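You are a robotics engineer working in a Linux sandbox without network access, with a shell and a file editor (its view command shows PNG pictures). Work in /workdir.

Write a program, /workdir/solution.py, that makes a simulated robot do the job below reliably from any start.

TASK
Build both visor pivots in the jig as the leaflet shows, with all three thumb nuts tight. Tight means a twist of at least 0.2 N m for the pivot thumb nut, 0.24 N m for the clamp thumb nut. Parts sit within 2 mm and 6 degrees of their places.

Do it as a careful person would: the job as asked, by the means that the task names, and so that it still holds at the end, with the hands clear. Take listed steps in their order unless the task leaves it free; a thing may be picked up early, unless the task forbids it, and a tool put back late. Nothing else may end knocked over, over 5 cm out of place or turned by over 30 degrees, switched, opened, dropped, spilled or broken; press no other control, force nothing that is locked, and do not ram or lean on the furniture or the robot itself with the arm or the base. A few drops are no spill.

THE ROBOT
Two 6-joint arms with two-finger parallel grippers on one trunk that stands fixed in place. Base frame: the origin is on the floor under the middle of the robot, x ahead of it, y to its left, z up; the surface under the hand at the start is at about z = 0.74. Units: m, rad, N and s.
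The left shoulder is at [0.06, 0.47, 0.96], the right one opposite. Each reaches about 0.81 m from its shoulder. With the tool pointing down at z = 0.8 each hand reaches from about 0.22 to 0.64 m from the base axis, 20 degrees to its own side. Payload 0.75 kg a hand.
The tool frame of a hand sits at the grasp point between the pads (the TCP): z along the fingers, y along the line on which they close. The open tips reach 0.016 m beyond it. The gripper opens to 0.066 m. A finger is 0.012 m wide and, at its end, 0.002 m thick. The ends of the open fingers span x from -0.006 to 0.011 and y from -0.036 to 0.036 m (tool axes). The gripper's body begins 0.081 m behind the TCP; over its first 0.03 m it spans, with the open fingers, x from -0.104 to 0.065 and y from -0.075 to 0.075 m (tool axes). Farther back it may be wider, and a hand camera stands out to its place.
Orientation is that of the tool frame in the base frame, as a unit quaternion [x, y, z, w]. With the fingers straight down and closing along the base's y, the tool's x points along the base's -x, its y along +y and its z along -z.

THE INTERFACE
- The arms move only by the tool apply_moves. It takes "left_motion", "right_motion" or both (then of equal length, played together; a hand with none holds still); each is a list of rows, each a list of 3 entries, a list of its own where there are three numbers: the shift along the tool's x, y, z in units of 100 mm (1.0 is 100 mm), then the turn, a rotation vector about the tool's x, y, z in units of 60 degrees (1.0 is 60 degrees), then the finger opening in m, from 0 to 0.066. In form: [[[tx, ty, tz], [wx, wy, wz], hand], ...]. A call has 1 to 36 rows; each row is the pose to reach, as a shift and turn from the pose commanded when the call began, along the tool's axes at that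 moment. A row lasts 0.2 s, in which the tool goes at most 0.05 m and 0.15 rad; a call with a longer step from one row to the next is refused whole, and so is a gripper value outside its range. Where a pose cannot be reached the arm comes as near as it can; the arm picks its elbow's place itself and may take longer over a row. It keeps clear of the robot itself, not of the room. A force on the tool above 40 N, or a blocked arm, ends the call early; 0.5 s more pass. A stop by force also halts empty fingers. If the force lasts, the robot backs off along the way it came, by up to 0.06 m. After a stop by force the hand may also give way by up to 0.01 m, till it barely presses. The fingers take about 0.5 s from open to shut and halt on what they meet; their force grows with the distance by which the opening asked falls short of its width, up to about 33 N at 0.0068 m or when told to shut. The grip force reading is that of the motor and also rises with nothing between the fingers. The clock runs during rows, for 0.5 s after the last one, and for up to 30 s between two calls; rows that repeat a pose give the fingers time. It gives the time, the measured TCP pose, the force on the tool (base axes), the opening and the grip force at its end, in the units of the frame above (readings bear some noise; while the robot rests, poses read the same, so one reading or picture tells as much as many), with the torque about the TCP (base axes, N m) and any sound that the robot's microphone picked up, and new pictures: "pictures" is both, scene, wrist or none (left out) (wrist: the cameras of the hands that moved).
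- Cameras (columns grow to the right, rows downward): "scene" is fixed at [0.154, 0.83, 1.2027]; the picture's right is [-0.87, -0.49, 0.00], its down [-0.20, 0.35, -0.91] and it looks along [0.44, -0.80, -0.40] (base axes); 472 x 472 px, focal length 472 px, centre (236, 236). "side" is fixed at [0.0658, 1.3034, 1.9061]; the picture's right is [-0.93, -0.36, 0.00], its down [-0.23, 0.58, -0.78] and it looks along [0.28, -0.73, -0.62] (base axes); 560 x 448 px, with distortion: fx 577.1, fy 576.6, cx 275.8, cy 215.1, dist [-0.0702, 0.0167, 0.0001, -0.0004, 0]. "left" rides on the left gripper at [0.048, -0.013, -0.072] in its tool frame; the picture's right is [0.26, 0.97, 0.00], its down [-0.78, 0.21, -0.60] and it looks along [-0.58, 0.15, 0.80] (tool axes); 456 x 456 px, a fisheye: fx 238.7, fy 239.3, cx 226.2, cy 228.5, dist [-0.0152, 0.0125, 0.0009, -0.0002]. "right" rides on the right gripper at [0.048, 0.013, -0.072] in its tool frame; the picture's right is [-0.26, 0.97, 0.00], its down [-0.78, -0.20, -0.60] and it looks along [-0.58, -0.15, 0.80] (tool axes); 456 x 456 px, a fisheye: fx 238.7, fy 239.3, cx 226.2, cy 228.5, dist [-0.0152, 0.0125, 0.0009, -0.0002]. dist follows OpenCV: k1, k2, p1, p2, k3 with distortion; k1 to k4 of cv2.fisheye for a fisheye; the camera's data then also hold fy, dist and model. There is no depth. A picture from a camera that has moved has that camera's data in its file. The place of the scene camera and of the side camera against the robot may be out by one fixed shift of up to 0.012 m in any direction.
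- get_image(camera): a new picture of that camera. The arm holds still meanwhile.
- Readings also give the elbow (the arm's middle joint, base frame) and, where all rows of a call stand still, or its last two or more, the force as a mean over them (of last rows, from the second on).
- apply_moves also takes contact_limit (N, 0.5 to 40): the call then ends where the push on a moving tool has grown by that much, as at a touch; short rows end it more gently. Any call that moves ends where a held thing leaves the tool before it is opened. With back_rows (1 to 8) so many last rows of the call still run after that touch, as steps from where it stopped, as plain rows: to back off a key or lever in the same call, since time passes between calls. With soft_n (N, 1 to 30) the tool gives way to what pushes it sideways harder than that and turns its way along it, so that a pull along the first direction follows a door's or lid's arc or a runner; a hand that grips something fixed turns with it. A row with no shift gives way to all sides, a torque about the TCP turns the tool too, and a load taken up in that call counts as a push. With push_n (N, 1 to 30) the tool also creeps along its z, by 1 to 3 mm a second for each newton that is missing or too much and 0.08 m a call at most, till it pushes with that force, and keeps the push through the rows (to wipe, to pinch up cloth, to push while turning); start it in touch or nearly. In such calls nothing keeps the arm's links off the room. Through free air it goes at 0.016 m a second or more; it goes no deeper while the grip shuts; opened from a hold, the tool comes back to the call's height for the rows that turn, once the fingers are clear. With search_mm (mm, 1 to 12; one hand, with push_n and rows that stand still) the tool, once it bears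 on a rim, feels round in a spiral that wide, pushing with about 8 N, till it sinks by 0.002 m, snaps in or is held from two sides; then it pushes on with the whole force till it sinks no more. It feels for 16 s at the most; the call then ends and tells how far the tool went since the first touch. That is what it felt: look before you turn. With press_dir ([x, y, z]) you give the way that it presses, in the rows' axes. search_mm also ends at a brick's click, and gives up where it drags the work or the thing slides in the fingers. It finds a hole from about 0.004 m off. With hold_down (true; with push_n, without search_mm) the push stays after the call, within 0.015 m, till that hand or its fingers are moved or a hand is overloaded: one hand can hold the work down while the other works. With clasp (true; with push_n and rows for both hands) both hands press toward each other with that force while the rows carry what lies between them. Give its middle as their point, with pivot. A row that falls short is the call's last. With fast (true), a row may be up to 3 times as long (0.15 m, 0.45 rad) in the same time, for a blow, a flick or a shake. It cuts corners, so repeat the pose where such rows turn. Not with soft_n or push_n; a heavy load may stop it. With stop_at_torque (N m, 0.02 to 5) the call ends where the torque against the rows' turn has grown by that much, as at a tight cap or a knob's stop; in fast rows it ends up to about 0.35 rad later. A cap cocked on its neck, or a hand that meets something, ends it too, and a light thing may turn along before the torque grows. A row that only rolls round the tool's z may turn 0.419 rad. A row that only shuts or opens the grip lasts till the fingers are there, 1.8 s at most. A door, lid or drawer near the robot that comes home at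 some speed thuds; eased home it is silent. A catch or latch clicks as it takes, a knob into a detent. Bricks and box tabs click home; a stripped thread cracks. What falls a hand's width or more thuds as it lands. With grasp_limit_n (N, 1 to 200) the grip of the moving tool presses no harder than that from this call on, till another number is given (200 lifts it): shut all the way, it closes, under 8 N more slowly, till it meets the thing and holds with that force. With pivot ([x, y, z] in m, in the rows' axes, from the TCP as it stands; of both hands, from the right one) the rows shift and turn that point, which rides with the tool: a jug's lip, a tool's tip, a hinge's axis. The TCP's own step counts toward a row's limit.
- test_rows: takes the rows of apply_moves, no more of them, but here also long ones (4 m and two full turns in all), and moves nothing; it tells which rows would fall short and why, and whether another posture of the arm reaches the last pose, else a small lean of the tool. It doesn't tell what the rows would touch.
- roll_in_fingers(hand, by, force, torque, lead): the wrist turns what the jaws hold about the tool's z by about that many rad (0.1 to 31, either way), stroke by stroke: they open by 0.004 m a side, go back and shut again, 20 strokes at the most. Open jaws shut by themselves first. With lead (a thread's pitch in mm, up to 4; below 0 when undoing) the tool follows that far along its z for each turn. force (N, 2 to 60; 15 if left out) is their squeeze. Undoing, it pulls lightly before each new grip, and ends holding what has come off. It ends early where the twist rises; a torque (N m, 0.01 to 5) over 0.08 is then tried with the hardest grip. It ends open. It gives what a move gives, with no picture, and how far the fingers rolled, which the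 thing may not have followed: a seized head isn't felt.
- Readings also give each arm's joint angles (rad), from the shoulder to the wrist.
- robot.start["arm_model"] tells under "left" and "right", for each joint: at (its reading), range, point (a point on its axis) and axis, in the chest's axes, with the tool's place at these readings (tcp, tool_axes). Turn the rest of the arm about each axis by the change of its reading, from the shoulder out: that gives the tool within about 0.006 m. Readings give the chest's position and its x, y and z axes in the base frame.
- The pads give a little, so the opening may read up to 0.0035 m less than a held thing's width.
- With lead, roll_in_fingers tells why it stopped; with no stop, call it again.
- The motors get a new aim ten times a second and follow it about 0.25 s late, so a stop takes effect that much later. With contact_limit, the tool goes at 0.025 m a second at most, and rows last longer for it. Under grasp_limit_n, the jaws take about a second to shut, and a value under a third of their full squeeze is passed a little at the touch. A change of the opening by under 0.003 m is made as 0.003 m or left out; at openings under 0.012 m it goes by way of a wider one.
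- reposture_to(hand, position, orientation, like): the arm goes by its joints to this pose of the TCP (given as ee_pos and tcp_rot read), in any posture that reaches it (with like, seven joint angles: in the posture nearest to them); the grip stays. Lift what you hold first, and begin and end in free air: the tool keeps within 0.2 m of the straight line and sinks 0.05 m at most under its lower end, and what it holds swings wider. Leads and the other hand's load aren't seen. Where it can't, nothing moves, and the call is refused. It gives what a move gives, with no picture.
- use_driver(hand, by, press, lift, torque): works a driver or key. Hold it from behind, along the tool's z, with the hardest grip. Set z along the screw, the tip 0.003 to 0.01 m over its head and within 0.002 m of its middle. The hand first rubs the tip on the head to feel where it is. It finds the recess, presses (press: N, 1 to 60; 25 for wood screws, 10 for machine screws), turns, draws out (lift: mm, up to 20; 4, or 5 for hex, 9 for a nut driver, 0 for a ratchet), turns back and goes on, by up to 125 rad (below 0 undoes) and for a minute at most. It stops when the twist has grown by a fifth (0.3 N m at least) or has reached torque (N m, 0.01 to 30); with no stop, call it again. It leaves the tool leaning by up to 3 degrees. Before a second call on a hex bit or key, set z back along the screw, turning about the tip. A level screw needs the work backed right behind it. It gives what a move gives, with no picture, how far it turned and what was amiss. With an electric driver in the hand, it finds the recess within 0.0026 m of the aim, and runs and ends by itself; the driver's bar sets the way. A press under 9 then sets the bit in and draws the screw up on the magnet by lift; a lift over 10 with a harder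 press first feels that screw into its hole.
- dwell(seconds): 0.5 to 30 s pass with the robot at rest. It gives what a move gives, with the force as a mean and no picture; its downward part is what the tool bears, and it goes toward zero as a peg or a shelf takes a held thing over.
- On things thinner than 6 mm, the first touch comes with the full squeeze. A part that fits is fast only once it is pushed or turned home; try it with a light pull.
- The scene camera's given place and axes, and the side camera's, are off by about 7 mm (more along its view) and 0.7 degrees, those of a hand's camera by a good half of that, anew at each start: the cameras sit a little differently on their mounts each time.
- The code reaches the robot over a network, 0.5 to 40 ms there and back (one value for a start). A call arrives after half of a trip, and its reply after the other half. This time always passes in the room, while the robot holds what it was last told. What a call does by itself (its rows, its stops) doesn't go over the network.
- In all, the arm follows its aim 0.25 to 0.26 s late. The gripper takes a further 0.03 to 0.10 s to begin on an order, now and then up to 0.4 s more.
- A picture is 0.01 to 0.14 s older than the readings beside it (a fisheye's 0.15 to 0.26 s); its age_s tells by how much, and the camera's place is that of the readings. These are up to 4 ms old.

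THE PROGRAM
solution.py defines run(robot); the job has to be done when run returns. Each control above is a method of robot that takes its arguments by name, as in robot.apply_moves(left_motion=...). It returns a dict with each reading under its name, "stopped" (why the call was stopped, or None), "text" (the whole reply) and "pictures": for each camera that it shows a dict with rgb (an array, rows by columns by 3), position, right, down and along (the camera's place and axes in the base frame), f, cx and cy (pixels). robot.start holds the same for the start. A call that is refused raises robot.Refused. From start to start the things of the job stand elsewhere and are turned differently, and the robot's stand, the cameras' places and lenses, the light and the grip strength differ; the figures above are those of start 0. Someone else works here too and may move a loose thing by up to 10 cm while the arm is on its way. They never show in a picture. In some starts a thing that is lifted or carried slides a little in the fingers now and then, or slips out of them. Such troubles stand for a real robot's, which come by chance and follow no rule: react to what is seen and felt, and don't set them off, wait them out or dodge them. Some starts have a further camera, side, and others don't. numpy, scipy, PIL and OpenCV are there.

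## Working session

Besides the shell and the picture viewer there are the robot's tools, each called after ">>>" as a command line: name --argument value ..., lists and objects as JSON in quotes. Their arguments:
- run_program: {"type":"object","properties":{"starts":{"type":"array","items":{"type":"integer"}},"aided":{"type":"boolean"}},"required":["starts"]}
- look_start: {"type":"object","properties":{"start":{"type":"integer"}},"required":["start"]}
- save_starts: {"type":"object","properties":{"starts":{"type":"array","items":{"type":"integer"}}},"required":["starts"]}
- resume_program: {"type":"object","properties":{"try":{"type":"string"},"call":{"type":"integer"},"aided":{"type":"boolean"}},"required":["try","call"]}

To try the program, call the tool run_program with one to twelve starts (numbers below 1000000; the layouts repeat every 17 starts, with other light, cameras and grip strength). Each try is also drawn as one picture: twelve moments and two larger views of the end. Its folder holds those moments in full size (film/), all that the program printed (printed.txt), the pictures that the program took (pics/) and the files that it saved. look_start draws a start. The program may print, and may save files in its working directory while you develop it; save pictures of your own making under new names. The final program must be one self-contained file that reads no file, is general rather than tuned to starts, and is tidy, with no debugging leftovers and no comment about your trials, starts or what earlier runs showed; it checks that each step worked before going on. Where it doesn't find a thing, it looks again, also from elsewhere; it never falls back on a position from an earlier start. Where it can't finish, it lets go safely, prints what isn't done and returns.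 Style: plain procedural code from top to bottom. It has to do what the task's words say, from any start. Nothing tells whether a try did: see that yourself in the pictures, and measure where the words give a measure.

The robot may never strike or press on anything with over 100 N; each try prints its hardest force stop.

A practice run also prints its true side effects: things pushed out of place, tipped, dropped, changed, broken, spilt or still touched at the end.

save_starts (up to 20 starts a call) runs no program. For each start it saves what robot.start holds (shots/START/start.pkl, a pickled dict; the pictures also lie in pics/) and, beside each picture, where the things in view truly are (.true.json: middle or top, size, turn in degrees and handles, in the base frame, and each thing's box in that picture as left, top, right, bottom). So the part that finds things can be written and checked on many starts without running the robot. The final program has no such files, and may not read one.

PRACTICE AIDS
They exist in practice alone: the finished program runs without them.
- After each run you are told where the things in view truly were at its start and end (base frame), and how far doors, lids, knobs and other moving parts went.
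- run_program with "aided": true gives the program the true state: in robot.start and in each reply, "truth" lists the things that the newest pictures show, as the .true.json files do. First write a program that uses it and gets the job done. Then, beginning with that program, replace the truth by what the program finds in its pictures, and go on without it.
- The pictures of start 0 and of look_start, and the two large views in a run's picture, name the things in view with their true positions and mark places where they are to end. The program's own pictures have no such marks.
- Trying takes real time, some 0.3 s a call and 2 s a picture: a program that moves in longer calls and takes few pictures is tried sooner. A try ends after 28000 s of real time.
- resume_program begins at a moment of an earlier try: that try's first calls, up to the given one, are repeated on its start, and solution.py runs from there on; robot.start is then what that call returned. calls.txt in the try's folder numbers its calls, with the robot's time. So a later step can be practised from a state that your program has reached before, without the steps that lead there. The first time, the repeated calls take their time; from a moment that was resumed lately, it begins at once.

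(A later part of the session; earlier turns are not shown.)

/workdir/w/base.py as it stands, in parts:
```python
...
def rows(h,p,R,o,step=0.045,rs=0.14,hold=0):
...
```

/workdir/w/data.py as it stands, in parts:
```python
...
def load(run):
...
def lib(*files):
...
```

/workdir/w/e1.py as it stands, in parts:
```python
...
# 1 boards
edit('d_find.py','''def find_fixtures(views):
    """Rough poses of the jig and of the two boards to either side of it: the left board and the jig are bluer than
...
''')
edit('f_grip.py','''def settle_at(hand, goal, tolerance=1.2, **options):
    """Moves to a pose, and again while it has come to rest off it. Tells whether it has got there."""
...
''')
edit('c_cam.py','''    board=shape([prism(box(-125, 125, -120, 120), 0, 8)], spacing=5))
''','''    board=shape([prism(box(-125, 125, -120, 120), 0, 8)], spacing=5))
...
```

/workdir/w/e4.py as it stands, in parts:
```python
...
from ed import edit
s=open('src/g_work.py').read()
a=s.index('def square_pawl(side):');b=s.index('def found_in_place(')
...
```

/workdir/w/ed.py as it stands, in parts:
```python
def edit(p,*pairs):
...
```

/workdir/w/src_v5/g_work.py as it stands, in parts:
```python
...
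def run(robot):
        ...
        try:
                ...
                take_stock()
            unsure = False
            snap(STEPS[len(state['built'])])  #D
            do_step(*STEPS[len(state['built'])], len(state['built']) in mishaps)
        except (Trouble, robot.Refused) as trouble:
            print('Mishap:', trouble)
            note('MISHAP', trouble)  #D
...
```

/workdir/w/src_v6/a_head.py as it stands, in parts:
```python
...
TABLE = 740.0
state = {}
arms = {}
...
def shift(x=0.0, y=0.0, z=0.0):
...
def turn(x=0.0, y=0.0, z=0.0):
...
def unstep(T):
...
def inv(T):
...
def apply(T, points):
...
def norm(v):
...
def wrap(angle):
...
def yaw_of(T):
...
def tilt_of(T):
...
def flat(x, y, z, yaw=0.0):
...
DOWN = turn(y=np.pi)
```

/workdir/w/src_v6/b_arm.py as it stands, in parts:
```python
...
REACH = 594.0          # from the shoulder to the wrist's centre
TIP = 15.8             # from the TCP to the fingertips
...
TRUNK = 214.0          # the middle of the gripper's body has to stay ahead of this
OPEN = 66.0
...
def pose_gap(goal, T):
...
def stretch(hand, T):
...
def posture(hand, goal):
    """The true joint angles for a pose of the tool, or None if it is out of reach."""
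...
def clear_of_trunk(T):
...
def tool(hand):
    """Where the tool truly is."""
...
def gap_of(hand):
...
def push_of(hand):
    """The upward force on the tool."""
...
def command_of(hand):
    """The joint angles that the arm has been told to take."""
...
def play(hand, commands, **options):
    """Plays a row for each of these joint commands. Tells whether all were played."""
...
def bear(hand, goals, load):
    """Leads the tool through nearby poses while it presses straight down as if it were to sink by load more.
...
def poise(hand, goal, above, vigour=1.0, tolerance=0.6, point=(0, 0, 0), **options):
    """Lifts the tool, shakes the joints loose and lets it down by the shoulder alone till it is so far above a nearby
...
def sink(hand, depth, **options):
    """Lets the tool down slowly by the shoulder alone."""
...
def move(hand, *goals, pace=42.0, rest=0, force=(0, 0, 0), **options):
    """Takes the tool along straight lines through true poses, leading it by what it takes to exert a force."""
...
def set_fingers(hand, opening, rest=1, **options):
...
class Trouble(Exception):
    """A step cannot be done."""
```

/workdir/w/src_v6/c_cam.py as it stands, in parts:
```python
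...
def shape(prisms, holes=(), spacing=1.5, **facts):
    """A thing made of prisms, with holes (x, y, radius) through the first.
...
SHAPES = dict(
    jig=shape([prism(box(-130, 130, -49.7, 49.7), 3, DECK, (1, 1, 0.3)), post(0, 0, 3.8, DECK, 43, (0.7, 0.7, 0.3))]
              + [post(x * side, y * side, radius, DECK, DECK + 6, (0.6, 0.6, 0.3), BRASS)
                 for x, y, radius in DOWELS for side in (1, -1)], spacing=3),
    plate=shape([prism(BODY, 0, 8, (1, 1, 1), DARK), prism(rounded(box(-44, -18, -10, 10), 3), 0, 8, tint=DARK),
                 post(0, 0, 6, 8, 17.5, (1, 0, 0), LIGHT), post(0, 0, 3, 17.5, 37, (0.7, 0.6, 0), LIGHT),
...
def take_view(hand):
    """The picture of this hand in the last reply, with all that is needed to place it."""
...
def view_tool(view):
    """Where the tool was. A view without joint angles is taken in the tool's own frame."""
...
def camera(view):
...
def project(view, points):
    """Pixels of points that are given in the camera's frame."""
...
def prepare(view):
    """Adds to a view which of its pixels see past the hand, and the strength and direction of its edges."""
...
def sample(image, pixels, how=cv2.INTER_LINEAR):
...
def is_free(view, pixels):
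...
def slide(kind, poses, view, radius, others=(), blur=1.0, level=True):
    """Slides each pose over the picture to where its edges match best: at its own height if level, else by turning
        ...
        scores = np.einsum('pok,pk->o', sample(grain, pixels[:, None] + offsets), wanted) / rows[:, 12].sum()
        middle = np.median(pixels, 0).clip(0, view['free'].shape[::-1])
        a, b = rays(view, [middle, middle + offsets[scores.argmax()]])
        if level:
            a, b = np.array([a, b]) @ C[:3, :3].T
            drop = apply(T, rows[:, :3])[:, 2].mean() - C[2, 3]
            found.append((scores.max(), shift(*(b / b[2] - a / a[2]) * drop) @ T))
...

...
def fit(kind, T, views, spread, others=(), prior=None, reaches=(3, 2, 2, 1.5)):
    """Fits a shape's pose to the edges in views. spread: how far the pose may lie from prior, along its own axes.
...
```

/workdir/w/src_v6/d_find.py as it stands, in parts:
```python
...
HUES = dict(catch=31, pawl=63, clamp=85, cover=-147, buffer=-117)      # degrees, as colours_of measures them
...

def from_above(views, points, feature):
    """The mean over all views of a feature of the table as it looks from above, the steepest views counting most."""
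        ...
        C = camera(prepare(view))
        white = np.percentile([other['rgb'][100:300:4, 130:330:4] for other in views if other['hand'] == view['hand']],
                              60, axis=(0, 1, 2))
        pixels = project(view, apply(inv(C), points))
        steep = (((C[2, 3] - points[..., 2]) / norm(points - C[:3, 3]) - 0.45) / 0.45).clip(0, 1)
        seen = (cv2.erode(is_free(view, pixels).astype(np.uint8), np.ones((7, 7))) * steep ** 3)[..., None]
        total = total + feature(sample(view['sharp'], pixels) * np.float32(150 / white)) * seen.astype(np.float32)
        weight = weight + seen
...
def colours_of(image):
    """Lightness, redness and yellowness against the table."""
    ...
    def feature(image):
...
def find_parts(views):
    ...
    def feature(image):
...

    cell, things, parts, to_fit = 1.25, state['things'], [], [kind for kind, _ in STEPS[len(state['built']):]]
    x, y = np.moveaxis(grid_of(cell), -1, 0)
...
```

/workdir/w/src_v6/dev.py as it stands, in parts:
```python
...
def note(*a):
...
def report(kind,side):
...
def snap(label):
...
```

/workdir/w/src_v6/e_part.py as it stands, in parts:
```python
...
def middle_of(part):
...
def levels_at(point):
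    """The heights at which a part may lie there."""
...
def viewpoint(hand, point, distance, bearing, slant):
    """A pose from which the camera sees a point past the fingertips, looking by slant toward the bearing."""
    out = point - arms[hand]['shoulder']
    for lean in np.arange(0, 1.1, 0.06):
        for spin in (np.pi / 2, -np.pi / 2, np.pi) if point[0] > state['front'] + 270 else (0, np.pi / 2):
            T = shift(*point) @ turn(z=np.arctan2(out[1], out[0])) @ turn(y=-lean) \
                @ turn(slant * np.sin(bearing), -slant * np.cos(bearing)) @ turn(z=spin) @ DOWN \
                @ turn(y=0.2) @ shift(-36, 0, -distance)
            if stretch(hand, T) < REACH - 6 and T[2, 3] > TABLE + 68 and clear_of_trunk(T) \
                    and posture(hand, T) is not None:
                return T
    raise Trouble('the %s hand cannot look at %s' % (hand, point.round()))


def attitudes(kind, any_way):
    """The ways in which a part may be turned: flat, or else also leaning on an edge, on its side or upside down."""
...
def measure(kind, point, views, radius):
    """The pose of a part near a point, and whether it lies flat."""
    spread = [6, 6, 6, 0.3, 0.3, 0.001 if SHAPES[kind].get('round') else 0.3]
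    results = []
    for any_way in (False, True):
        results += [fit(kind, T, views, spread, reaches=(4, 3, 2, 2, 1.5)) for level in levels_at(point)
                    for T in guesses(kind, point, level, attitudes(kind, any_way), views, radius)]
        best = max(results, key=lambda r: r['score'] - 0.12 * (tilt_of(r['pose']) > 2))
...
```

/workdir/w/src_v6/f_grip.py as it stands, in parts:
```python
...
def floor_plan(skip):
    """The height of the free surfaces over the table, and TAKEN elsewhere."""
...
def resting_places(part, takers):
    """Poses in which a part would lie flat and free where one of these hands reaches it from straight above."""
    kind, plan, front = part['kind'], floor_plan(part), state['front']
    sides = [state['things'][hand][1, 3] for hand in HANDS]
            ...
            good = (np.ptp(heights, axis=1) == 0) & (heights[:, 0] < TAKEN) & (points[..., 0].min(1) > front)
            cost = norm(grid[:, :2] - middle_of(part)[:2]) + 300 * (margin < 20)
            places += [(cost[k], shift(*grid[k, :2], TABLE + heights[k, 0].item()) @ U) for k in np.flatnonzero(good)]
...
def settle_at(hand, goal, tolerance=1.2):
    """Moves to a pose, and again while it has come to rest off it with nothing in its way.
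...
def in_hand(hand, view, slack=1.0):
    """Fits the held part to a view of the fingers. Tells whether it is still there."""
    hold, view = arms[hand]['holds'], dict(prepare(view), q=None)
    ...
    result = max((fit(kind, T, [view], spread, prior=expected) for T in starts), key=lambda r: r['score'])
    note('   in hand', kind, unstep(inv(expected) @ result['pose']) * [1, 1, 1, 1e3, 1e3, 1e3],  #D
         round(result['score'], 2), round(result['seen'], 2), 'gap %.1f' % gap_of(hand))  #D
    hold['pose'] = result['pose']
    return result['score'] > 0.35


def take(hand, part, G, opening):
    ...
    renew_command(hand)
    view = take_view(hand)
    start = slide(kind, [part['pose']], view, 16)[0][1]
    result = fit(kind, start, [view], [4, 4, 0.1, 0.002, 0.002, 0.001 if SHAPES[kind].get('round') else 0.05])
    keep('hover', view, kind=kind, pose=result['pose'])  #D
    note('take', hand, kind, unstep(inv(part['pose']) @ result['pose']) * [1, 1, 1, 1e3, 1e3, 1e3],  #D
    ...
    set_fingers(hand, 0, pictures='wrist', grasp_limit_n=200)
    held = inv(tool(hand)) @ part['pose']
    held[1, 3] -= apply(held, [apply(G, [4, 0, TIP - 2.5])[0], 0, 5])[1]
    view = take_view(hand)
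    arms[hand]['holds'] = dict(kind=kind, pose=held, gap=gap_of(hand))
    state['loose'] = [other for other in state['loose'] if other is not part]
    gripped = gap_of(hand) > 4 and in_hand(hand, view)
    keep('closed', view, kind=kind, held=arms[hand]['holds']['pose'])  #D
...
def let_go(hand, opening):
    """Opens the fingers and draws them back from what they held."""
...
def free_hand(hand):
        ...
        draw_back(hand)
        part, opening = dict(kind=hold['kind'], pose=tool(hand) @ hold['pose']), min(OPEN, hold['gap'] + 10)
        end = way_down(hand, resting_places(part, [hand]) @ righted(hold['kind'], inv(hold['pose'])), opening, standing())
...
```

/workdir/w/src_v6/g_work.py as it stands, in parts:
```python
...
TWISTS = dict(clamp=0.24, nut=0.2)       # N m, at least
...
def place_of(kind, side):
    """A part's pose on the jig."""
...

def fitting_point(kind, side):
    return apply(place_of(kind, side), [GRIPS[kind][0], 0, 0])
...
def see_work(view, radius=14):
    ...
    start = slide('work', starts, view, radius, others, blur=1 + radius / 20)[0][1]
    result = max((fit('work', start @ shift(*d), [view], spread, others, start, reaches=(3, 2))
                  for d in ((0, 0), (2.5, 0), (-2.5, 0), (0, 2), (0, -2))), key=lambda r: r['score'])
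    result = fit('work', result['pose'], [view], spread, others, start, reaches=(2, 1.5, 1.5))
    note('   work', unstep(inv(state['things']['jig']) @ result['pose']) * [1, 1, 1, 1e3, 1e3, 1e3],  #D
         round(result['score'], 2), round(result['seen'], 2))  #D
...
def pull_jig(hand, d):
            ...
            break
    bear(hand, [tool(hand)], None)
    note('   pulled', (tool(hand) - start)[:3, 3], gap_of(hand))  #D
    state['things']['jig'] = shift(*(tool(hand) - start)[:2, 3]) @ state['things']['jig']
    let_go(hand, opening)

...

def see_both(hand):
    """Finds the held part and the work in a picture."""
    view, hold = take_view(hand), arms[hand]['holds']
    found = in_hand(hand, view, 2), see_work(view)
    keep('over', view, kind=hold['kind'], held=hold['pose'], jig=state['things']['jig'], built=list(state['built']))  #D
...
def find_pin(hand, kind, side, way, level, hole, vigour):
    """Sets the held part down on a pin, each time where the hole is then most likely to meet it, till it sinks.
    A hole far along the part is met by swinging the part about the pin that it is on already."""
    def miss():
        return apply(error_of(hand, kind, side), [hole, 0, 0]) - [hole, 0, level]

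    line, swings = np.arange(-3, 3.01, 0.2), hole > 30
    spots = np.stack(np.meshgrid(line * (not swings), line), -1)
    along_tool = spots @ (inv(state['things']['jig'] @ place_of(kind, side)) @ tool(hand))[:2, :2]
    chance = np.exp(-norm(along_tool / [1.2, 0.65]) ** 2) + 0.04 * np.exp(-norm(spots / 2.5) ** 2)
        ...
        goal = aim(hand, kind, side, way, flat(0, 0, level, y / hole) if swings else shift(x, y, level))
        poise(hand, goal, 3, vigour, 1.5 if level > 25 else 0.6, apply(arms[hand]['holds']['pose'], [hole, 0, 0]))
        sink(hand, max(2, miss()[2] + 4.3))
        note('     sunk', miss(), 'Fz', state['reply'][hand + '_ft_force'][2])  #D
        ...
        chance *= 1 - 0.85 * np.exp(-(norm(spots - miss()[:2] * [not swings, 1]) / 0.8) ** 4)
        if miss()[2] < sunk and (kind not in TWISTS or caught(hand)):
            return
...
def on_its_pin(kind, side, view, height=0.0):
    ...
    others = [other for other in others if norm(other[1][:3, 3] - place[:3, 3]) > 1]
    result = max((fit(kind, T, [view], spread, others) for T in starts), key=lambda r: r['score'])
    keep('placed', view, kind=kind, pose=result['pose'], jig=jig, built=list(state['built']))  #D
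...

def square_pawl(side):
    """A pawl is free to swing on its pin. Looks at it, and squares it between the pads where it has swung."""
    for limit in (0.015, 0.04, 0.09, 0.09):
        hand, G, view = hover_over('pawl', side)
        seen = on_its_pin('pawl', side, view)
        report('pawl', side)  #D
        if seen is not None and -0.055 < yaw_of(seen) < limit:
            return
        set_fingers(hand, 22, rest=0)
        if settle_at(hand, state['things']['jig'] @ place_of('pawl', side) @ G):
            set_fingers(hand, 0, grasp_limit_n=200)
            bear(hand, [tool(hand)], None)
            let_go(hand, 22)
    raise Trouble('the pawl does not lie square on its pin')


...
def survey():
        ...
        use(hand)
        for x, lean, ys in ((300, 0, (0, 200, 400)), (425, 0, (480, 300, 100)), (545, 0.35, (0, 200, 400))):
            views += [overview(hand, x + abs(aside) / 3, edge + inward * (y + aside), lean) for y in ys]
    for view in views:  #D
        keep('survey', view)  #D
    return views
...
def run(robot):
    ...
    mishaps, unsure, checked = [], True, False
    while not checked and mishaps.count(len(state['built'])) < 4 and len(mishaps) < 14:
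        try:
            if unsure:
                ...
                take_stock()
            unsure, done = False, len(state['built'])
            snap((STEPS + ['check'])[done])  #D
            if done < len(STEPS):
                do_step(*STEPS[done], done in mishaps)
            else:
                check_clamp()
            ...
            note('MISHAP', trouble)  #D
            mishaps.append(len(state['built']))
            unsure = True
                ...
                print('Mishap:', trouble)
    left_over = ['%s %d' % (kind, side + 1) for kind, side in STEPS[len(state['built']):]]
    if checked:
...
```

```bash
cd /workdir; export OMP_NUM_THREADS=1 OPENBLAS_NUM_THREADS=1; cat w/ed.py; cat > w/e7.py <<'E'
import sys;sys.path.insert(0,'w')
from ed import edit
edit('c_cam.py',
'''        middle = np.median(pixels, 0).clip(0, view['free'].shape[::-1])
''','''        shown = is_free(view, pixels)
        shown |= not shown.any()
        middle = np.median(pixels[shown], 0).clip(0, view['free'].shape[::-1])
''',
"drop = apply(T, rows[:, :3])[:, 2].mean() - C[2, 3]","drop = apply(T, rows[shown, :3])[:, 2].mean() - C[2, 3]")
edit('d_find.py',
'''        white = np.percentile([other['rgb'][100:300:4, 130:330:4] for other in views if other['hand'] == view['hand']],
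                              60, axis=(0, 1, 2))
''','',
"total = total + feature(sample(view['sharp'], pixels) * np.float32(150 / white)) * seen.astype(np.float32)",
"total = total + feature(sample(view['sharp'], pixels) * arms[view['hand']]['balance']) * np.float32(seen)",
'''def from_above(views, points, feature):''','''def balance_colours(hand, views):
    """Finds the gains with which a camera shows the table in a middle grey."""
    table = np.percentile([view['rgb'][100:300:4, 130:330:4] for view in views], 60, axis=(0, 1, 2))
    arms[hand]['balance'] = np.float32(150 / table)


def from_above(views, points, feature):''',
"[kind for kind, _ in STEPS[len(state['built']):]]","[kind for kind, _ in steps_left()]")
edit('e_part.py',
'''    out = point - arms[hand]['shoulder']
    for lean in np.arange(0, 1.1, 0.06):
        for spin in (np.pi / 2, -np.pi / 2, np.pi) if point[0] > state['front'] + 270 else (0, np.pi / 2):
            T = shift(*point) @ turn(z=np.arctan2(out[1], out[0])) @ turn(y=-lean) \\
                @ turn(slant * np.sin(bearing), -slant * np.cos(bearing)) @ turn(z=spin) @ DOWN \\
                @ turn(y=0.2) @ shift(-36, 0, -distance)
            if stretch(hand, T) < REACH - 6 and T[2, 3] > TABLE + 68 and clear_of_trunk(T) \\
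                    and posture(hand, T) is not None:
                return T
''','''    out = point - arms[hand]['shoulder']
    best = (1, -1, 2) if point[0] > state['front'] + 270 else (0, 1)
    for quarters, ahead in [(best, 0)] + [((0, 1, -1, 2), ahead) for ahead in (0, 0.2, 0.4, 0.6)]:
        for lean, quarter in product(np.arange(0, 1.1, 0.06), quarters):
            T = shift(*point) @ turn(y=ahead) @ turn(z=np.arctan2(out[1], out[0])) @ turn(y=-lean) \\
                @ turn(slant * np.sin(bearing), -slant * np.cos(bearing)) @ turn(z=quarter * np.pi / 2) @ DOWN \\
                @ turn(y=0.2) @ shift(-36, 0, -distance)
            if stretch(hand, T) < REACH - 6 and T[2, 3] > TABLE + 68 and clear_of_trunk(T) \\
                    and posture(hand, T) is not None:
                return T
''',
'''def attitudes(kind, any_way):''','''def in_colour(kind, view):
    """A view that tells which of its pixels have a part's colour, and keeps only the edges at these."""
    _, red, yellow = colours_of(prepare(view)['sharp'] * arms[view['hand']]['balance'])
    if kind in HUES:
        own = (np.hypot(red, yellow) > 0.3) & (abs(wrap(np.arctan2(yellow, red) - np.radians(HUES[kind]))) < 0.3)
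    else:
        own = np.hypot(red, yellow) < 0.45
    return dict(view, own=own, grain=view['grain'] * cv2.dilate(np.float32(own), np.ones((9, 9)))[..., None])


def colour_share(kind, T, view):
    """How much of a part at this pose has its colour in such a view."""
    pixels = project(view, apply(inv(camera(view)) @ T, SHAPES[kind]['corners']))
    inside = cv2.fillConvexPoly(np.zeros(view['own'].shape, np.uint8), cv2.convexHull(np.int32(pixels.round())), 1)
    inside = view['own'][(inside > 0) & view['free']]
    return inside.sum() / (len(inside) + 1)


def fit_in_colour(kind, T, views, spread, **options):
    """A fit whose score is lowered where the colour is not the part's."""
    result = fit(kind, T, views, spread, **options)
    result['share'] = min(colour_share(kind, result['pose'], view) for view in views)  #D
    result['score'] *= min(1, min(colour_share(kind, result['pose'], view) for view in views) / 0.5)
    return result


def attitudes(kind, any_way):''',
'''    results = []
    for any_way in (False, True):
        results += [fit(kind, T, views, spread, reaches=(4, 3, 2, 2, 1.5)) for level in levels_at(point)
''','''    views, results = [in_colour(kind, view) for view in views], []
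    for any_way in (False, True):
        results += [fit_in_colour(kind, T, views, spread, reaches=(4, 3, 2, 2, 1.5)) for level in levels_at(point)
''')
edit('g_work.py',
'''def fitting_point(kind, side):''','''def is_built(kind, side):
    return any(other == kind and (T[0, 3] < 0) == side for other, T in state['built'])


def steps_left():
    return [job for job in STEPS if not is_built(*job)]


def fitting_point(kind, side):''',
'''        for x, lean, ys in ((300, 0, (0, 200, 400)), (425, 0, (480, 300, 100)), (545, 0.35, (0, 200, 400))):
            views += [overview(hand, x + abs(aside) / 3, edge + inward * (y + aside), lean) for y in ys]
''','''        for x, lean, ys in ((300, 0, (0, 200, 400)), (425, 0, (480, 300, 100)), (545, 0.35, (0, 200, 400))):
            views += [overview(hand, x + abs(aside) / 3, edge + inward * (y + aside), lean) for y in ys]
        balance_colours(hand, [view for view in views if view['hand'] == hand])
''')
E
python w/e7.py
cat >> w/data.py <<'E'
def restore(g,D):
    g['arms'].clear();g['arms'].update(D['arms']);g['state'].clear();g['state'].update(D['state'])
    for h in ('left','right'): g['balance_colours'](h,[e['view'] for e in D['log'] if e['tag']=='survey' and e['view']['hand']==h][:9])
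E
cat > w/t_share.py <<'E'
import sys,time,collections;sys.path.insert(0,'w')
from data import *
g=lib();G=type('G',(),g);g['note']=lambda *a:None
R=collections.defaultdict(list)
for p in sys.argv[1:]:
  for r in sorted(glob.glob('runs/%s_*'%p)):
    r=r[5:];D=load(r);restore(g,D)
    for e in D['log']:
        if e['tag'] in('examine','hover'):
            R[e['kind']].append((round(float(G.colour_share(e['kind'],e['pose'],G.in_colour(e['kind'],e['view']))),2),r[1:3]+'/'+r[9:]+':'+str(e['call'])+e['tag'][0]));
            for k in('free','sharp','grain'): e['view'].pop(k)
for k,L in R.items(): L.sort();print(k,len(L),'median',L[len(L)//2][0],' '.join('%s=%.2f'%l[::-1] for l in L[:22]))
E
time python w/t_share.py 028 031
```

```text
def edit(p,*pairs):
    s=open('/workdir/src/'+p).read()
    for a,b in zip(pairs[::2],pairs[1::2]):
        assert s.count(a)==1,(p,s.count(a),a)
        s=s.replace(a,b)
    open('/workdir/src/'+p,'w').write(s)
plate 258 median 1.0 28/60:45e=1.00 28/60:45e=1.00 28/60:48h=1.00 28/60:72e=1.00 28/60:72e=1.00 28/60:76h=1.00 28/60:79e=1.00 28/60:79e=1.00 28/60:83h=1.00 28/60:94e=1.00 28/60:94e=1.00 28/60:98h=1.00 28/61:101h=1.00 28/61:57e=1.00 28/61:57e=1.00 28/61:61h=1.00 28/61:83e=1.00 28/61:83e=1.00 28/61:86h=1.00 28/61:97e=1.00 28/61:97e=1.00 28/62:106e=1.00
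clamp 129 median 0.98 28/64:192e=0.91 28/66:141e=0.92 28/75:281h=0.92 31/92:203h=0.92 28/61:127e=0.93 28/63:106e=0.94 28/65:127e=0.94 28/66:128e=0.94 31/74:149e=0.94 28/60:116e=0.95 28/60:129e=0.95 28/61:140e=0.95 28/62:131e=0.95 28/64:129e=0.95 28/64:141e=0.95 31/76:155e=0.95 31/90:145e=0.95 31/90:159e=0.95 28/60:129e=0.96 28/64:141e=0.96 28/64:204e=0.96 28/64:204e=0.96
pawl 300 median 0.97 28/70:335e=0.00 28/70:337e=0.00 28/72:589e=0.00 28/72:589e=0.00 28/72:591e=0.00 28/72:591e=0.00 28/75:412h=0.00 28/75:414e=0.00 28/75:414e=0.00 28/75:416e=0.00 28/75:416e=0.00 28/70:337e=0.03 28/68:558e=0.74 28/68:645e=0.76 28/68:617e=0.79 28/68:638e=0.79 28/68:532e=0.80 28/68:631e=0.80 28/68:545e=0.81 28/68:578e=0.82 28/68:652e=0.82 28/68:367e=0.85
buffer 224 median 0.94 28/65:363h=0.00 28/65:367e=0.00 28/65:367e=0.00 28/65:369e=0.00 28/65:369e=0.00 28/66:391h=0.00 28/66:394e=0.00 28/66:394e=0.00 28/66:396e=0.00 28/66:396e=0.00 31/92:1127e=0.00 31/92:1127e=0.00 31/92:1130h=0.00 31/92:1139e=0.00 31/92:1139e=0.00 31/92:1142h=0.00 31/92:1153e=0.00 31/92:1153e=0.00 31/92:1156h=0.00 31/92:1158e=0.00 31/92:1158e=0.00 31/92:1161h=0.00
catch 184 median 0.92 31/76:464e=0.00 31/76:464e=0.00 31/76:466e=0.00 31/76:466e=0.00 31/90:1148e=0.78 28/73:766e=0.83 31/90:1161e=0.84 28/65:485e=0.85 31/71:1282e=0.85 28/70:522e=0.86 28/73:779e=0.86 28/61:454e=0.87 28/70:476e=0.87 28/75:633e=0.87 31/71:1328e=0.87 31/79:1115e=0.87 31/89:599e=0.87 31/90:1161e=0.87 28/62:586e=0.88 28/62:623e=0.88 28/63:380e=0.88 28/65:427e=0.88
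wheel 169 median 1.0 28/60:693e=1.00 28/60:693e=1.00 28/60:696h=1.00 28/60:729e=1.00 28/60:729e=1.00 28/60:733h=1.00 28/60:745e=1.00 28/60:745e=1.00 28/60:749h=1.00 28/61:526e=1.00 28/61:526e=1.00 28/61:529h=1.00 28/61:556e=1.00 28/61:556e=1.00 28/61:559h=1.00 28/61:561e=1.00 28/61:561e=1.00 28/61:563e=1.00 28/61:563e=1.00 28/61:594e=1.00 28/61:594e=1.00 28/61:598h=1.00
cover 217 median 0.97 28/61:692h=0.72 28/75:1138h=0.78 31/78:842h=0.78 28/61:688e=0.79 28/75:1031h=0.79 28/70:705e=0.80 28/75:925h=0.80 28/65:636e=0.83 28/63:582h=0.84 28/62:742h=0.85 28/66:661e=0.85 31/78:838e=0.85 28/60:841e=0.86 28/63:672h=0.86 28/66:649h=0.86 28/61:688e=0.87 31/71:1515e=0.87 28/61:705e=0.88 31/67:974e=0.88 31/89:876h=0.88 28/60:799e=0.89 28/62:739e=0.89
nut 166 median 1.0 28/60:1001h=1.00 28/60:1014e=1.00 28/60:1014e=1.00 28/60:1018h=1.00 28/60:872e=1.00 28/60:872e=1.00 28/60:875h=1.00 28/60:887e=1.00 28/60:887e=1.00 28/60:890h=1.00 28/60:998e=1.00 28/60:998e=1.00 28/61:739e=1.00 28/61:739e=1.00 28/61:742h=1.00 28/61:799e=1.00 28/61:799e=1.00 28/61:801e=1.00 28/61:801e=1.00 28/61:830e=1.00 28/61:830e=1.00 28/61:833e=1.00
real	1m49.406s
user	1m45.320s
sys	0m3.351s
```

```bash
cd /workdir; export OMP_NUM_THREADS=1 OPENBLAS_NUM_THREADS=1; cat > w/e8.py <<'E'
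import sys;sys.path.insert(0,'w')
from ed import edit
edit('f_grip.py',
"kind, plan, front = part['kind'], floor_plan(part), state['front']",
"kind, plan, front = part['kind'], floor_plan(part if part['flat'] else None), state['front']",
"cost = norm(grid[:, :2] - middle_of(part)[:2]) + 300 * (margin < 20)",
"cost = norm(grid[:, :2] - middle_of(part)[:2]) + 300 * (margin < 20) + 2 * (TRUNK + 80 - grid[:, 0]).clip(0)",
'''    """Fits the held part to a view of the fingers. Tells whether it is still there."""''',
'''    """Fits the held part to a view of the fingers, also where it may have slid in them. Gives the fit's score."""''',
'''    note('   in hand', kind,''','''    if result['score'] < hold['score'] - 0.15:
        pads = shift(4, 0, TIP - 2.5)
        starts = [shift(z=z) @ pads @ turn(y=a) @ inv(pads) @ expected for z in (-3, 0, 3, 6) for a in (-0.15, 0, 0.15)]
        slid = max((fit(kind, T, [view], spread * [1, 1, 2, 1, 2, 1]) for _, T in slide(kind, starts, view, 16)[:6]),
                   key=lambda r: r['score'])
        note('   SLID', unstep(inv(expected) @ slid['pose']) * [1, 1, 1, 1e3, 1e3, 1e3], slid['score'], result['score'])  #D
        result = slid if slid['score'] > result['score'] + 0.1 else result
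    note('   in hand', kind,''',
'''    hold['pose'] = result['pose']
    return result['score'] > 0.35
''','''    hold.update(pose=result['pose'], score=max(hold['score'], result['score']))
    return result['score']
''',
'''    view = take_view(hand)
    start = slide(kind, [part['pose']], view, 16)[0][1]
    result = fit(kind, start, [view], [4, 4, 0.1, 0.002, 0.002, 0.001 if SHAPES[kind].get('round') else 0.05])
''','''    view, swing = in_colour(kind, take_view(hand)), 0.001 if SHAPES[kind].get('round') else 0.05
    start = slide(kind, [part['pose']], view, 16)[0][1]
    level, free = (fit_in_colour(kind, start, [view], [4, 4, z, tilt, tilt, swing], reaches=(3, 3, 2, 2, 1.5))
                   for z, tilt in ((0.1, 0.002), (2, 0.015)))
    result = free if free['score'] > level['score'] + 0.12 else level
''',
'''    held = inv(tool(hand)) @ part['pose']
''','''    held = inv(tool(hand)) @ shift(z=1.1) @ part['pose']       # the pads lift a part a little as they shut
''',
"dict(kind=kind, pose=held, gap=gap_of(hand))","dict(kind=kind, pose=held, gap=gap_of(hand), score=0)",
"gripped = gap_of(hand) > 4 and in_hand(hand, view)","gripped = gap_of(hand) > 4 and in_hand(hand, view) > 0.23",
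"dict(kind=hold['kind'], pose=tool(hand) @ hold['pose']), min(OPEN","dict(kind=hold['kind'], pose=tool(hand) @ hold['pose'], flat=True), min(OPEN")
edit('g_work.py',
'''    result = max((fit('work', start @ shift(*d), [view], spread, others, start, reaches=(3, 2))
                  for d in ((0, 0), (2.5, 0), (-2.5, 0), (0, 2), (0, -2))), key=lambda r: r['score'])
    result = fit('work', result['pose'], [view], spread, others, start, reaches=(2, 1.5, 1.5))
''','''    starts = [jig] + [start @ shift(*d) for d in ((0, 0), (2.5, 0), (-2.5, 0), (0, 2), (0, -2))]
    result = max((fit('work', T, [view], spread, others, reaches=(3, 2)) for T in starts), key=lambda r: r['score'])
    level = flat(*result['pose'][:2, 3], TABLE, yaw_of(result['pose']))
    result = fit('work', result['pose'], [view], spread, others, level, reaches=(2, 1.5, 1.5))
''',
"found = in_hand(hand, view, 2), see_work(view)","found = in_hand(hand, view, 2) > 0.35, see_work(view)")
E
python w/e8.py; cat > w/t_re.py <<'E'
"""re-run fits of logged pictures with the present code: t_re.py what RUN calls"""
import sys,time;sys.path.insert(0,'w')
from data import *
g=lib();G=type('G',(),g);what=sys.argv[1];g['note']=lambda *a:print('   ',*a)
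g['show']=lambda T:np.r_[T[:3,3],np.degrees(G.yaw_of(T)),np.degrees(G.tilt_of(T))]
for a in sys.argv[2:]:
    if '_' in a: D=load(a);restore(g,D);continue
    E=[e for e in D['log'] if str(e['call'])==a];e=E[0];i=[k for k,x in enumerate(D['log']) if x is e][0];h=e['view']['hand'];print(a,e['tag'],e.get('kind'));t0=time.time()
    prev=[x for x in D['log'][:i] if 'jig' in x][-1:]
    for k in G.arms: G.arms[k]['holds']=None
    if what=='work':
        G.state['built']=e['built'];G.state['things']['jig']=prev[0]['jig']
        if 'held' in e: G.arms[h]['holds']=dict(kind=e['kind'],pose=e['held'])
        G.see_work(e['view'])
    if what=='hand':
        G.arms[h]['holds']=dict(kind=e['kind'],pose=[x for x in D['log'][:i] if 'held' in x][-1]['held'],score=.8);g['gap_of']=lambda h:0
        G.in_hand(h,e['view'],2)
    if what=='exam':
        if prev: G.state['built']=prev[0]['built'];G.state['things']['jig']=prev[0]['jig']
        r=G.measure(e['kind'],e['point'],[x['view'] for x in E],30);print('   ',g['show'](r['pose']),G.apply(r['pose'],G.SHAPES[e['kind']]['middle']),round(r['score'],2),r['share'],'old',g['show'](e['pose']))
    if what=='hover':
        kind=e['kind'];P=[x for x in D['log'][:i] if x['tag']=='examine'][-1]['pose'];view=G.in_colour(kind,e['view']);start=G.slide(kind,[P],view,16)[0][1]
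        for z,t in((.1,.002),(2,.015)): r=G.fit_in_colour(kind,start,[view],[4,4,z,t,t,.05],reaches=(3,3,2,2,1.5));print('   ',G.unstep(G.inv(P)@r['pose'])*[1,1,1,1e3,1e3,1e3],round(r['score'],2))
    print('    %.1fs'%(time.time()-t0))
E
python w/t_re.py work 031_start90 1198 1202 031_start81 252; python w/t_re.py hand 031_start67 821 825 830 851; python w/t_re.py exam 031_start92 1127 1139 1204 1269;  python w/t_re.py hover 031_start81 105 137 170 031_start76 665 031_start69 170 031_start92 1207
```

```text
1198 over catch
       work [-2.1  1.  -1.9 -0.7  2.9 14.6] 0.66 0.45
    0.7s
1202 over catch
       work [ 4.4  0.5  0.1  1.1  0.3 -9.7] 0.63 0.46
    0.6s
252 over plate
       work [ 0.  -0.2  0.9 -1.2 -6.2  3.1] 0.63 0.37
    0.3s
821 over cover
       SLID [-2.4 -0.1 -4.3  0.3 45.5  5.8] 0.868427665700547 0.44374096115288825
       in hand cover [-2.4 -0.1 -4.3  0.3 45.5  5.8] 0.87 0.9 gap 0.0
    0.2s
825 over cover
       SLID [-3.   1.5 -3.9 -5.2  5.2  2.8] 0.859462391135547 0.5123347736192378
       in hand cover [-3.   1.5 -3.9 -5.2  5.2  2.8] 0.86 0.9 gap 0.0
    0.2s
830 over cover
       SLID [-3.2 -0.7 -4.2  2.4 17.6 -5.9] 0.8838382721212962 0.4533481094162884
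       in hand cover [-3.2 -0.7 -4.2  2.4 17.6 -5.9] 0.88 0.89 gap 0.0
    0.3s
851 over cover
       SLID [ -3.8  -0.9  -4.    3.1 -45.5  -0.8] 0.7350615993281064 0.4818399213583326
       in hand cover [ -3.8  -0.9  -4.    3.1 -45.5  -0.8] 0.74 0.9 gap 0.0
    0.3s
1127 examine buffer
    [289.3  99.6 773.7  28.1  90.3] [291.4  95.6 773.7] 0.83 0.9203980099502488 old [285.   82.3 789.9  29.4  83.9]
    1.0s
1139 examine buffer
    [289.2 100.9 775.5  27.8  95.8] [291.3  96.9 775.1] 0.8 0.9706840390879479 old [288.8  66.  768.  -60.3   0. ]
    1.1s
1204 examine buffer
    [288.2  99.5 775.   30.9  91.2] [290.5  95.7 774.9] 0.82 0.9649122807017544 old [288.2  99.5 775.   30.9  91.2]
    1.1s
1269 examine buffer
    [287.   99.7 774.7  27.2  91.7] [289.   95.7 774.6] 0.73 0.805 old [287.   99.7 774.7  27.2  91.7]
    1.0s
105 hover plate
    [-0.   0.6  0.  -0.1 -0.5 -1.4] 0.41
    [-1.7  0.9  2.6  1.7 -0.9 -0.8] 0.84
    0.2s
137 hover plate
    [-0.2  2.3  0.  -0.3 -0.1 -3.4] 0.4
    [-0.8  2.5  2.6  2.   1.1 -0.1] 0.82
    0.2s
170 hover plate
    [ 0.1  0.6  0.  -0.2 -0.2 -4.4] 0.36
    [-1.   0.8  2.7 -0.9 -1.5 -1.6] 0.85
    0.2s
665 hover cover
    [-0.9  0.1  0.   0.  -0.1 -7. ] 0.46
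    [-0.7 -0.2  1.8 -2.7  7.5  0.4] 0.75
    0.1s
170 hover plate
    [-0.1 -0.8  0.  -0.   0.   1.6] 0.37
    [-0.4 -0.2  1.6  0.8 -1.7  5.7] 0.41
    0.1s
1207 hover buffer
    [ 0.3 -0.1 -0.1 -0.   0.  -0.6] 0.59
    [ 0.2  0.8  0.  -1.   0.9 -0.3] 0.6
    0.1s
```

```bash
cd /workdir; export OMP_NUM_THREADS=1 OPENBLAS_NUM_THREADS=1; cat > w/e9.py <<'E'
import sys;sys.path.insert(0,'w')
from ed import edit
edit('g_work.py',
'''    A hole far along the part is met by swinging the part about the pin that it is on already."""
    def miss():
        return apply(error_of(hand, kind, side), [hole, 0, 0]) - [hole, 0, level]
''','''    A hole far along the part is met by swinging the part about the pin that it is on already."""
    def miss():
        return apply(error_of(hand, kind, side), [hole, 0, 0]) - [hole, 0, level]

    def borne():
        return push_of(hand) > 5.5
''',
'''        poise(hand, goal, 3, vigour, 1.5 if level > 25 else 0.6, apply(arms[hand]['holds']['pose'], [hole, 0, 0]))
''','''        poise(hand, goal, 3, vigour, 1.5 if level > 25 else 0.6 + 0.6 * swings, apply(arms[hand]['holds']['pose'], [hole, 0, 0]))
''',
'''        see_both(hand)
        if sunk <= miss()[2] < -1.5 and push_of(hand) < 5.5:
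            sink(hand, 3)
''','''        if swings and miss()[2] > sunk:
            play(hand, [command_of(hand) + np.eye(6)[5] * 0.01 * k for k in (2, 3, 4, 4, 2, 0, -2, -3, -4, -4, -2, 0, 0)])
            note('     swept', miss(), 'Fz', push_of(hand))  #D
        see_both(hand)
        if -4.5 < miss()[2] < -1.5 and (miss()[2] < sunk) == borne() and (kind not in TWISTS or not borne()):
            sink(hand, 3)
''',
"        if miss()[2] < sunk and (kind not in TWISTS or caught(hand)):",
"        if miss()[2] < sunk and (caught(hand) if kind in TWISTS else miss()[2] < -4.5 or not borne()):",
'''    bear(hand, [tool(hand)], None)
    height, arms[hand]['holds'] = error_of(hand, kind, side)[2, 3], None
    return height
''','''    height = error_of(hand, kind, side)[2, 3]
    if kind not in TWISTS and height > 3.2 and push_of(hand) > 9:
        raise Trouble('the %s does not go down on its pin' % kind)
    bear(hand, [tool(hand)], None)
    arms[hand]['holds'] = None
    return height
''',
"result = max((fit(kind, T, [view], spread, others) for T in starts), key=lambda r: r['score'])",
"view = in_colour(kind, view)\n    result = max((fit_in_colour(kind, T, [view], spread, others=others) for T in starts), key=lambda r: r['score'])",
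'''    for limit in (0.015, 0.04, 0.09, 0.09):
        hand, G, view = hover_over('pawl', side)
        seen = on_its_pin('pawl', side, view)
        report('pawl', side)  #D
        if seen is not None and -0.055 < yaw_of(seen) < limit:
            return
        set_fingers(hand, 22, rest=0)
        if settle_at(hand, state['things']['jig'] @ place_of('pawl', side) @ G):
            set_fingers(hand, 0, grasp_limit_n=200)
            bear(hand, [tool(hand)], None)
            let_go(hand, 22)
    raise Trouble('the pawl does not lie square on its pin')
''','''    for limit in (0.045, 0.06, 0.09, 0.09):
        hand, G, view = hover_over('pawl', side)
        seen = on_its_pin('pawl', side, view)
        report('pawl', side)  #D
        if seen is None:
            make_sure_of('pawl', side)
        elif -0.055 < yaw_of(seen) < limit:
            return view
        else:
            goal = state['things']['jig'] @ place_of('pawl', side) @ shift(1.4, 0, 1.5) @ G
            set_fingers(hand, 19, rest=0)
            if settle_at(hand, shift(z=6) @ goal):
                move(hand, goal, pace=14, rest=1)
                note('   arrive', pose_gap(goal, tool(hand))[:3], 'Fz', push_of(hand))  #D
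                set_fingers(hand, 0, grasp_limit_n=200)
                bear(hand, [tool(hand)], None)
                let_go(hand, 19)
    raise Trouble('the pawl does not lie square on its pin')


def check_pivot(side):
    """Squares a pivot's pawl and sees that the small parts beside it are still on their pins."""
    view = square_pawl(side)
    missed = [kind for kind in ('buffer', 'catch') if is_built(kind, side) and on_its_pin(kind, side, view) is None]
    for kind in missed:
        make_sure_of(kind, side)


def make_sure_of(kind, side):
    """Looks for a fitted part from right above it, and strikes it from the work if it is gone."""
    if on_its_pin(kind, side, hover_over(kind, side)[2]) is None:
        state['built'] = [(other, T) for other, T in state['built'] if (other, T[0, 3] < 0) != (kind, side)]
        raise Trouble('the %s has come off its pin' % kind)
''',
'''    """A pawl is free to swing on its pin. Looks at it, and squares it between the pads where it has swung."""''',
'''    """A pawl is free to swing on its pin. Squares it between the pads where it has swung. Gives the last view of it."""''',
"            square_pawl(side)\n        hand, way","            check_pivot(side)\n        hand, way",
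'''    while not checked and mishaps.count(len(state['built'])) < 4 and len(mishaps) < 14:
''','''    while not checked and mishaps.count(steps_left()) < 4 and len(mishaps) < 14:
''',
'''            unsure, done = False, len(state['built'])
            snap((STEPS + ['check'])[done])  #D
            if done < len(STEPS):
                do_step(*STEPS[done], done in mishaps)
''','''            unsure = False
            snap((steps_left() + ['check'])[0])  #D
            if steps_left():
                do_step(*steps_left()[0], steps_left() in mishaps)
''',
"mishaps.append(len(state['built']))","mishaps.append(steps_left())",
"for kind, side in STEPS[len(state['built']):]]","for kind, side in steps_left()]")
E
python w/e9.py; grep -n "len(state\['built'\])" src/*.py; cat > w/t_reg.py <<'E'
import sys,time,collections;sys.path.insert(0,'w')
from data import *
g=lib();G=type('G',(),g);N=[];g['note']=lambda *a:N.append(a)
W=[];P=collections.defaultdict(list)
for r in sorted(glob.glob('runs/%s_*'%sys.argv[1]))[int(sys.argv[2])::2]:
    r=r[5:];D=load(r);restore(g,D);prev=None;n=0
    for e in D['log']:
        h=e['view']['hand']
        for k in G.arms: G.arms[k]['holds']=None
        if e['tag']=='over' and prev is not None:
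            n+=1
            if n%5==0:
                G.state['built']=e['built'];G.state['things']['jig']=prev;G.arms[h]['holds']=dict(kind=e['kind'],pose=e['held']);G.see_work(e['view'])
                p=np.array([54,0,30])*np.sign((G.inv(e['jig'])@G.view_tool(e['view']))[0,3]);p[2]=30
                W.append((np.round(G.apply(G.inv(e['jig'])@G.state['things']['jig'],p)-p,1),N[-1][2],r[9:],e['call']))
        if e['tag']=='placed':
            G.state['built']=e['built'];G.state['things']['jig']=e['jig'];U=G.inv(e['jig'])@e['pose'];side=int(U[0,3]<-20)
            sh=G.colour_share(e['kind'],e['pose'],G.in_colour(e['kind'],e['view']));P[e['kind']].append((round(float(sh),2),r[9:]+':%d'%e['call']))
            if e['kind']=='pawl':
                for k in('buffer','catch'):
                    if G.is_built(k,side): G.on_its_pin(k,side,e['view']);P['beside '+k].append((N[-1][3],r[9:]+':%d'%e['call']))
        if 'jig' in e: prev=e['jig']
        for k in('free','sharp','grain'): e['view'].pop(k,0)
print(len(W),[w for w in W if abs(w[0][:2]).max()>.4 or abs(w[0][2])>1 or w[1]<.55])
for k,L in P.items(): L.sort();print(k,len(L),'median',L[len(L)//2][0],' '.join('%s=%.2f'%l[::-1] for l in L[:12]))
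E
(python w/t_reg.py 031 0 > w/o0.txt 2>&1 & python w/t_reg.py 031 1 > w/o1.txt 2>&1; wait); cat w/o0.txt w/o1.txt
```

```text
src/e_part.py:21:        return TABLE + DECK + np.array([0, 9, 19, -DECK][:4 if len(state['built']) else 1])
src/g_work.py:50:    SHAPES['work'] = joined([('jig', np.eye(4), 0.3 if len(state['built']) > 1 else 1)] + [
src/g_work.py:225:    arms[hand]['opening'] = opening = 28 + 20 * (len(state['built']) > 2)
65 [(array([-0.1, -0.5, -0.6]), np.float64(0.72), '67', 146), (array([ 1.1, -0.1, -0.3]), np.float64(0.7), '67', 876), (array([ 0.5, -0.1, -0.2]), np.float64(0.68), '71', 1153), (array([0.9, 0.7, 0.7]), np.float64(0.58), '76', 743), (array([-9.2, -0.1,  0. ]), np.float64(0.36), '90', 1212)]
plate 12 median 0.99 67:122=0.99 67:97=0.99 71:118=0.99 71:95=0.99 76:152=0.99 79:122=0.99 79:79=0.99 85:155=0.99 90:114=0.99 90:143=0.99 76:128=1.00 85:181=1.00
clamp 339 median 0.96 90:487=0.90 90:527=0.92 90:1046=0.93 90:543=0.93 76:213=0.94 76:221=0.94 76:229=0.94 76:246=0.94 90:202=0.94 90:234=0.94 90:242=0.94 90:305=0.94
pawl 70 median 0.98 67:630=0.92 67:743=0.92 67:753=0.92 76:409=0.96 76:585=0.96 76:647=0.96 76:657=0.96 76:774=0.96 76:866=0.96 76:946=0.96 90:1117=0.96 90:1125=0.96
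buffer 13 median 0.95 71:1233=0.00 79:1029=0.87 71:1129=0.89 76:407=0.89 67:628=0.93 90:1115=0.93 71:1268=0.95 79:1073=0.95 85:404=0.95 67:653=0.96 76:437=0.96 85:435=0.97
catch 14 median 0.94 76:491=0.00 90:1256=0.00 76:461=0.89 90:1185=0.90 67:674=0.92 71:1311=0.92 85:464=0.93 67:696=0.94 71:1350=0.95 76:539=0.95 79:1097=0.95 90:1285=0.95
beside buffer 42 median 0.75 76:774=0.21 76:866=0.26 76:946=0.32 76:657=0.43 90:1499=0.64 76:647=0.66 76:540=0.68 90:1492=0.68 67:753=0.70 67:925=0.70 67:935=0.71 67:971=0.72
beside catch 42 median 0.69 67:925=0.55 67:935=0.60 76:946=0.61 67:753=0.62 76:866=0.62 76:647=0.63 76:774=0.63 67:791=0.64 90:1492=0.64 76:540=0.65 76:615=0.65 67:784=0.67
wheel 12 median 1.0 67:741=1.00 67:783=1.00 71:1408=1.00 71:1448=1.00 76:583=1.00 76:614=1.00 79:1182=1.00 79:1243=1.00 85:534=1.00 85:566=1.00 90:1331=1.00 90:1362=1.00
cover 16 median 0.94 67:924=0.00 76:773=0.00 76:865=0.00 76:945=0.00 90:1447=0.00 67:1000=0.85 79:1327=0.89 90:1532=0.92 85:643=0.94 85:611=0.95 71:1543=0.97 67:969=0.98
nut 106 median 0.87 79:1469=0.09 71:1752=0.85 71:1761=0.85 71:1778=0.85 71:1594=0.86 71:1610=0.86 71:1727=0.86 71:1735=0.86 79:1356=0.86 79:1372=0.86 79:1388=0.86 79:1396=0.86
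39 [(array([ 0.8, -0. ,  0.2]), np.float64(0.79), '81', 259), (array([ 0.5, -0.2,  0.6]), np.float64(0.69), '81', 796)]
plate 17 median 0.99 69:101=0.99 69:135=0.99 69:219=0.99 69:259=0.99 74:112=0.99 74:134=0.99 78:113=0.99 78:153=0.99 78:81=0.99 81:163=0.99 81:236=0.99 81:264=0.99
clamp 268 median 0.96 92:632=0.89 74:292=0.91 92:436=0.92 92:828=0.92 69:380=0.93 69:394=0.93 69:556=0.93 92:500=0.93 69:402=0.94 69:542=0.94 69:549=0.94 69:563=0.94
pawl 54 median 0.98 92:1213=0.00 92:1220=0.00 92:1228=0.00 92:1237=0.00 92:1281=0.00 92:1291=0.00 92:1301=0.00 92:1311=0.00 74:705=0.95 74:517=0.96 74:642=0.96 89:760=0.96
buffer 16 median 0.92 81:848=0.00 81:878=0.00 81:908=0.00 92:1125=0.16 92:1267=0.19 92:1103=0.20 92:1202=0.21 78:629=0.91 89:571=0.92 74:515=0.94 69:952=0.95 69:905=0.96
catch 8 median 0.97 74:609=0.95 78:679=0.95 89:671=0.95 69:999=0.96 69:974=0.97 74:570=0.97 78:707=0.97 89:619=0.97
beside buffer 19 median 0.8 78:708=0.69 69:1070=0.73 89:730=0.74 78:784=0.76 78:836=0.76 69:1101=0.77 74:705=0.77 74:670=0.78 74:713=0.78 69:1029=0.80 89:672=0.80 89:704=0.80
beside catch 19 median 0.73 74:670=0.68 74:713=0.70 78:784=0.70 69:1036=0.71 89:730=0.71 74:610=0.72 74:705=0.72 78:708=0.72 78:735=0.73 89:704=0.73 89:760=0.73 69:1070=0.74
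wheel 8 median 1.0 69:1027=1.00 69:1069=1.00 74:640=1.00 74:669=1.00 78:734=1.00 78:783=1.00 89:702=1.00 89:729=1.00
cover 9 median 0.96 89:868=0.00 89:903=0.78 74:740=0.88 69:1100=0.96 78:881=0.96 89:758=0.97 78:835=0.98 69:1161=0.99 74:703=0.99
nut 82 median 0.88 69:1273=0.84 89:936=0.84 89:944=0.84 89:952=0.84 89:960=0.84 89:968=0.84 89:984=0.84 89:993=0.84 69:1229=0.85 69:1237=0.85 69:1254=0.85 69:1391=0.85
```

```bash
cd /workdir; export OMP_NUM_THREADS=1 OPENBLAS_NUM_THREADS=1; cat > w/t_vp.py <<'E'
import sys,time;sys.path.insert(0,'w')
from data import *
g=lib();G=type('G',(),g);D=load('031_start81');restore(g,D)
for x in (200,220,240,260,300,600,680):
    row=''
    for y in range(-650,700,50):
        p=np.array([x,y,744.]);h=min(G.HANDS,key=lambda h:G.norm(p-G.arms[h]['shoulder']));n=0
        for b in (1.3,-1.3,-2.3,.7):
            try: G.viewpoint(h,p,70,b,.3);n+=1
            except G.Trouble: pass
        row+=str(n)
    print(x,row)
E
time python w/t_vp.py; sed -n 1,60p w/t_plan.py
```

```text
200 444444444444444444444444444
220 444444444444444444444444444
240 444444444444444444444444444
260 444444444444444444444444444
300 444444444444444444444444444
600 444444444444444444444444444
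680 444444444443313444444444444
import sys,time;sys.path.insert(0,'w')
from data import *
import os;os.chdir('/tmp')
g=lib(*sorted(glob.glob('/workdir/src/[a-z]_*.py')),'/workdir/src/dev.py');G=type('G',(),g);g['note']=lambda *a:None
for r in sys.argv[1:] or RUNS:
    D,th=calibrated(g,r);G.state.update(things=th,built=[]);G.TRUTH.clear()
    for t in truths(D):G.TRUTH[t['name'],round(t['centre'][1],2)]=t
    G.state['loose']=G.true_parts();t0=time.time()
    P=[];j0=G.show(th['jig'])
    try:
        for k in range(8):
            p=G.next_move()
            if not p: break
            if p[0] is G.pull_jig:
                P.append(p[1][0]+'%d,%d'%tuple(p[2][:2]));th['jig']=G.shift(*p[2])@th['jig']
            else:
                P.append(p[1][0]+' PUSH end%d %.2f lean%.2f'%(p[2],p[3],max(G.tilt_of(T@G.DOWN) for T in G.push_path(*p[1:]))));th['jig']=G.swung(p[2],p[3])
    except Exception as e: print(r,e,P);continue
    print('%2d'%(int(r.split('start')[1])%17),'front',G.state['front'],j0[[0,1,3]].round(),P,G.show(th['jig'])[[0,1,3]].round(),'in',round(G.apply(th['jig'],G.SHAPES['jig']['corners'])[:,0].min()-G.state['front']),'%.1fs'%(time.time()-t0))
    if os.environ.get('Q'): continue
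    lev=lambda x:740+8*any(G.is_over(h,x) for h in G.HANDS)
    for p in G.state['loose']:
        c=G.apply(p['pose'],G.SHAPES[p['kind']]['corners'])
        if max(lev(x) for x in c)>741: p['pose'][2,3]=748
    o=[]
    for kind,side in G.STEPS:
        place=G.apply(th['jig'],G.fitting_point(kind,side));other=G.apply(th['jig'],G.fitting_point(kind,1-side))
        part=min((p for p in G.state['loose'] if p['kind']==kind),key=lambda p:(other-place)[1]*G.middle_of(p)[1]);s=kind[:3]+':'
        for k in range(3):
            pl=G.plan_fitting(part,side)
            if pl: s+=pl[0][0].upper();break
            t0=time.time();pl=G.plan_move(part,G.fitters(kind,side))
            if not pl: s+='NONE';break
            s+=pl[0][0]+'%d'%np.degrees(G.tilt_of(pl[1]@G.DOWN))+('(%ds)'%(time.time()-t0) if time.time()-t0>3 else '');T=pl[3]@G.inv(pl[1]);part['pose']=G.flat(*T[:2,3],lev(T[:3,3]),G.yaw_of(T))
        o.append(s);G.state['loose']=[p for p in G.state['loose'] if p is not part]
    print('    ',*o,flush=True)
real	0m4.258s
user	0m3.961s
sys	0m0.189s
```

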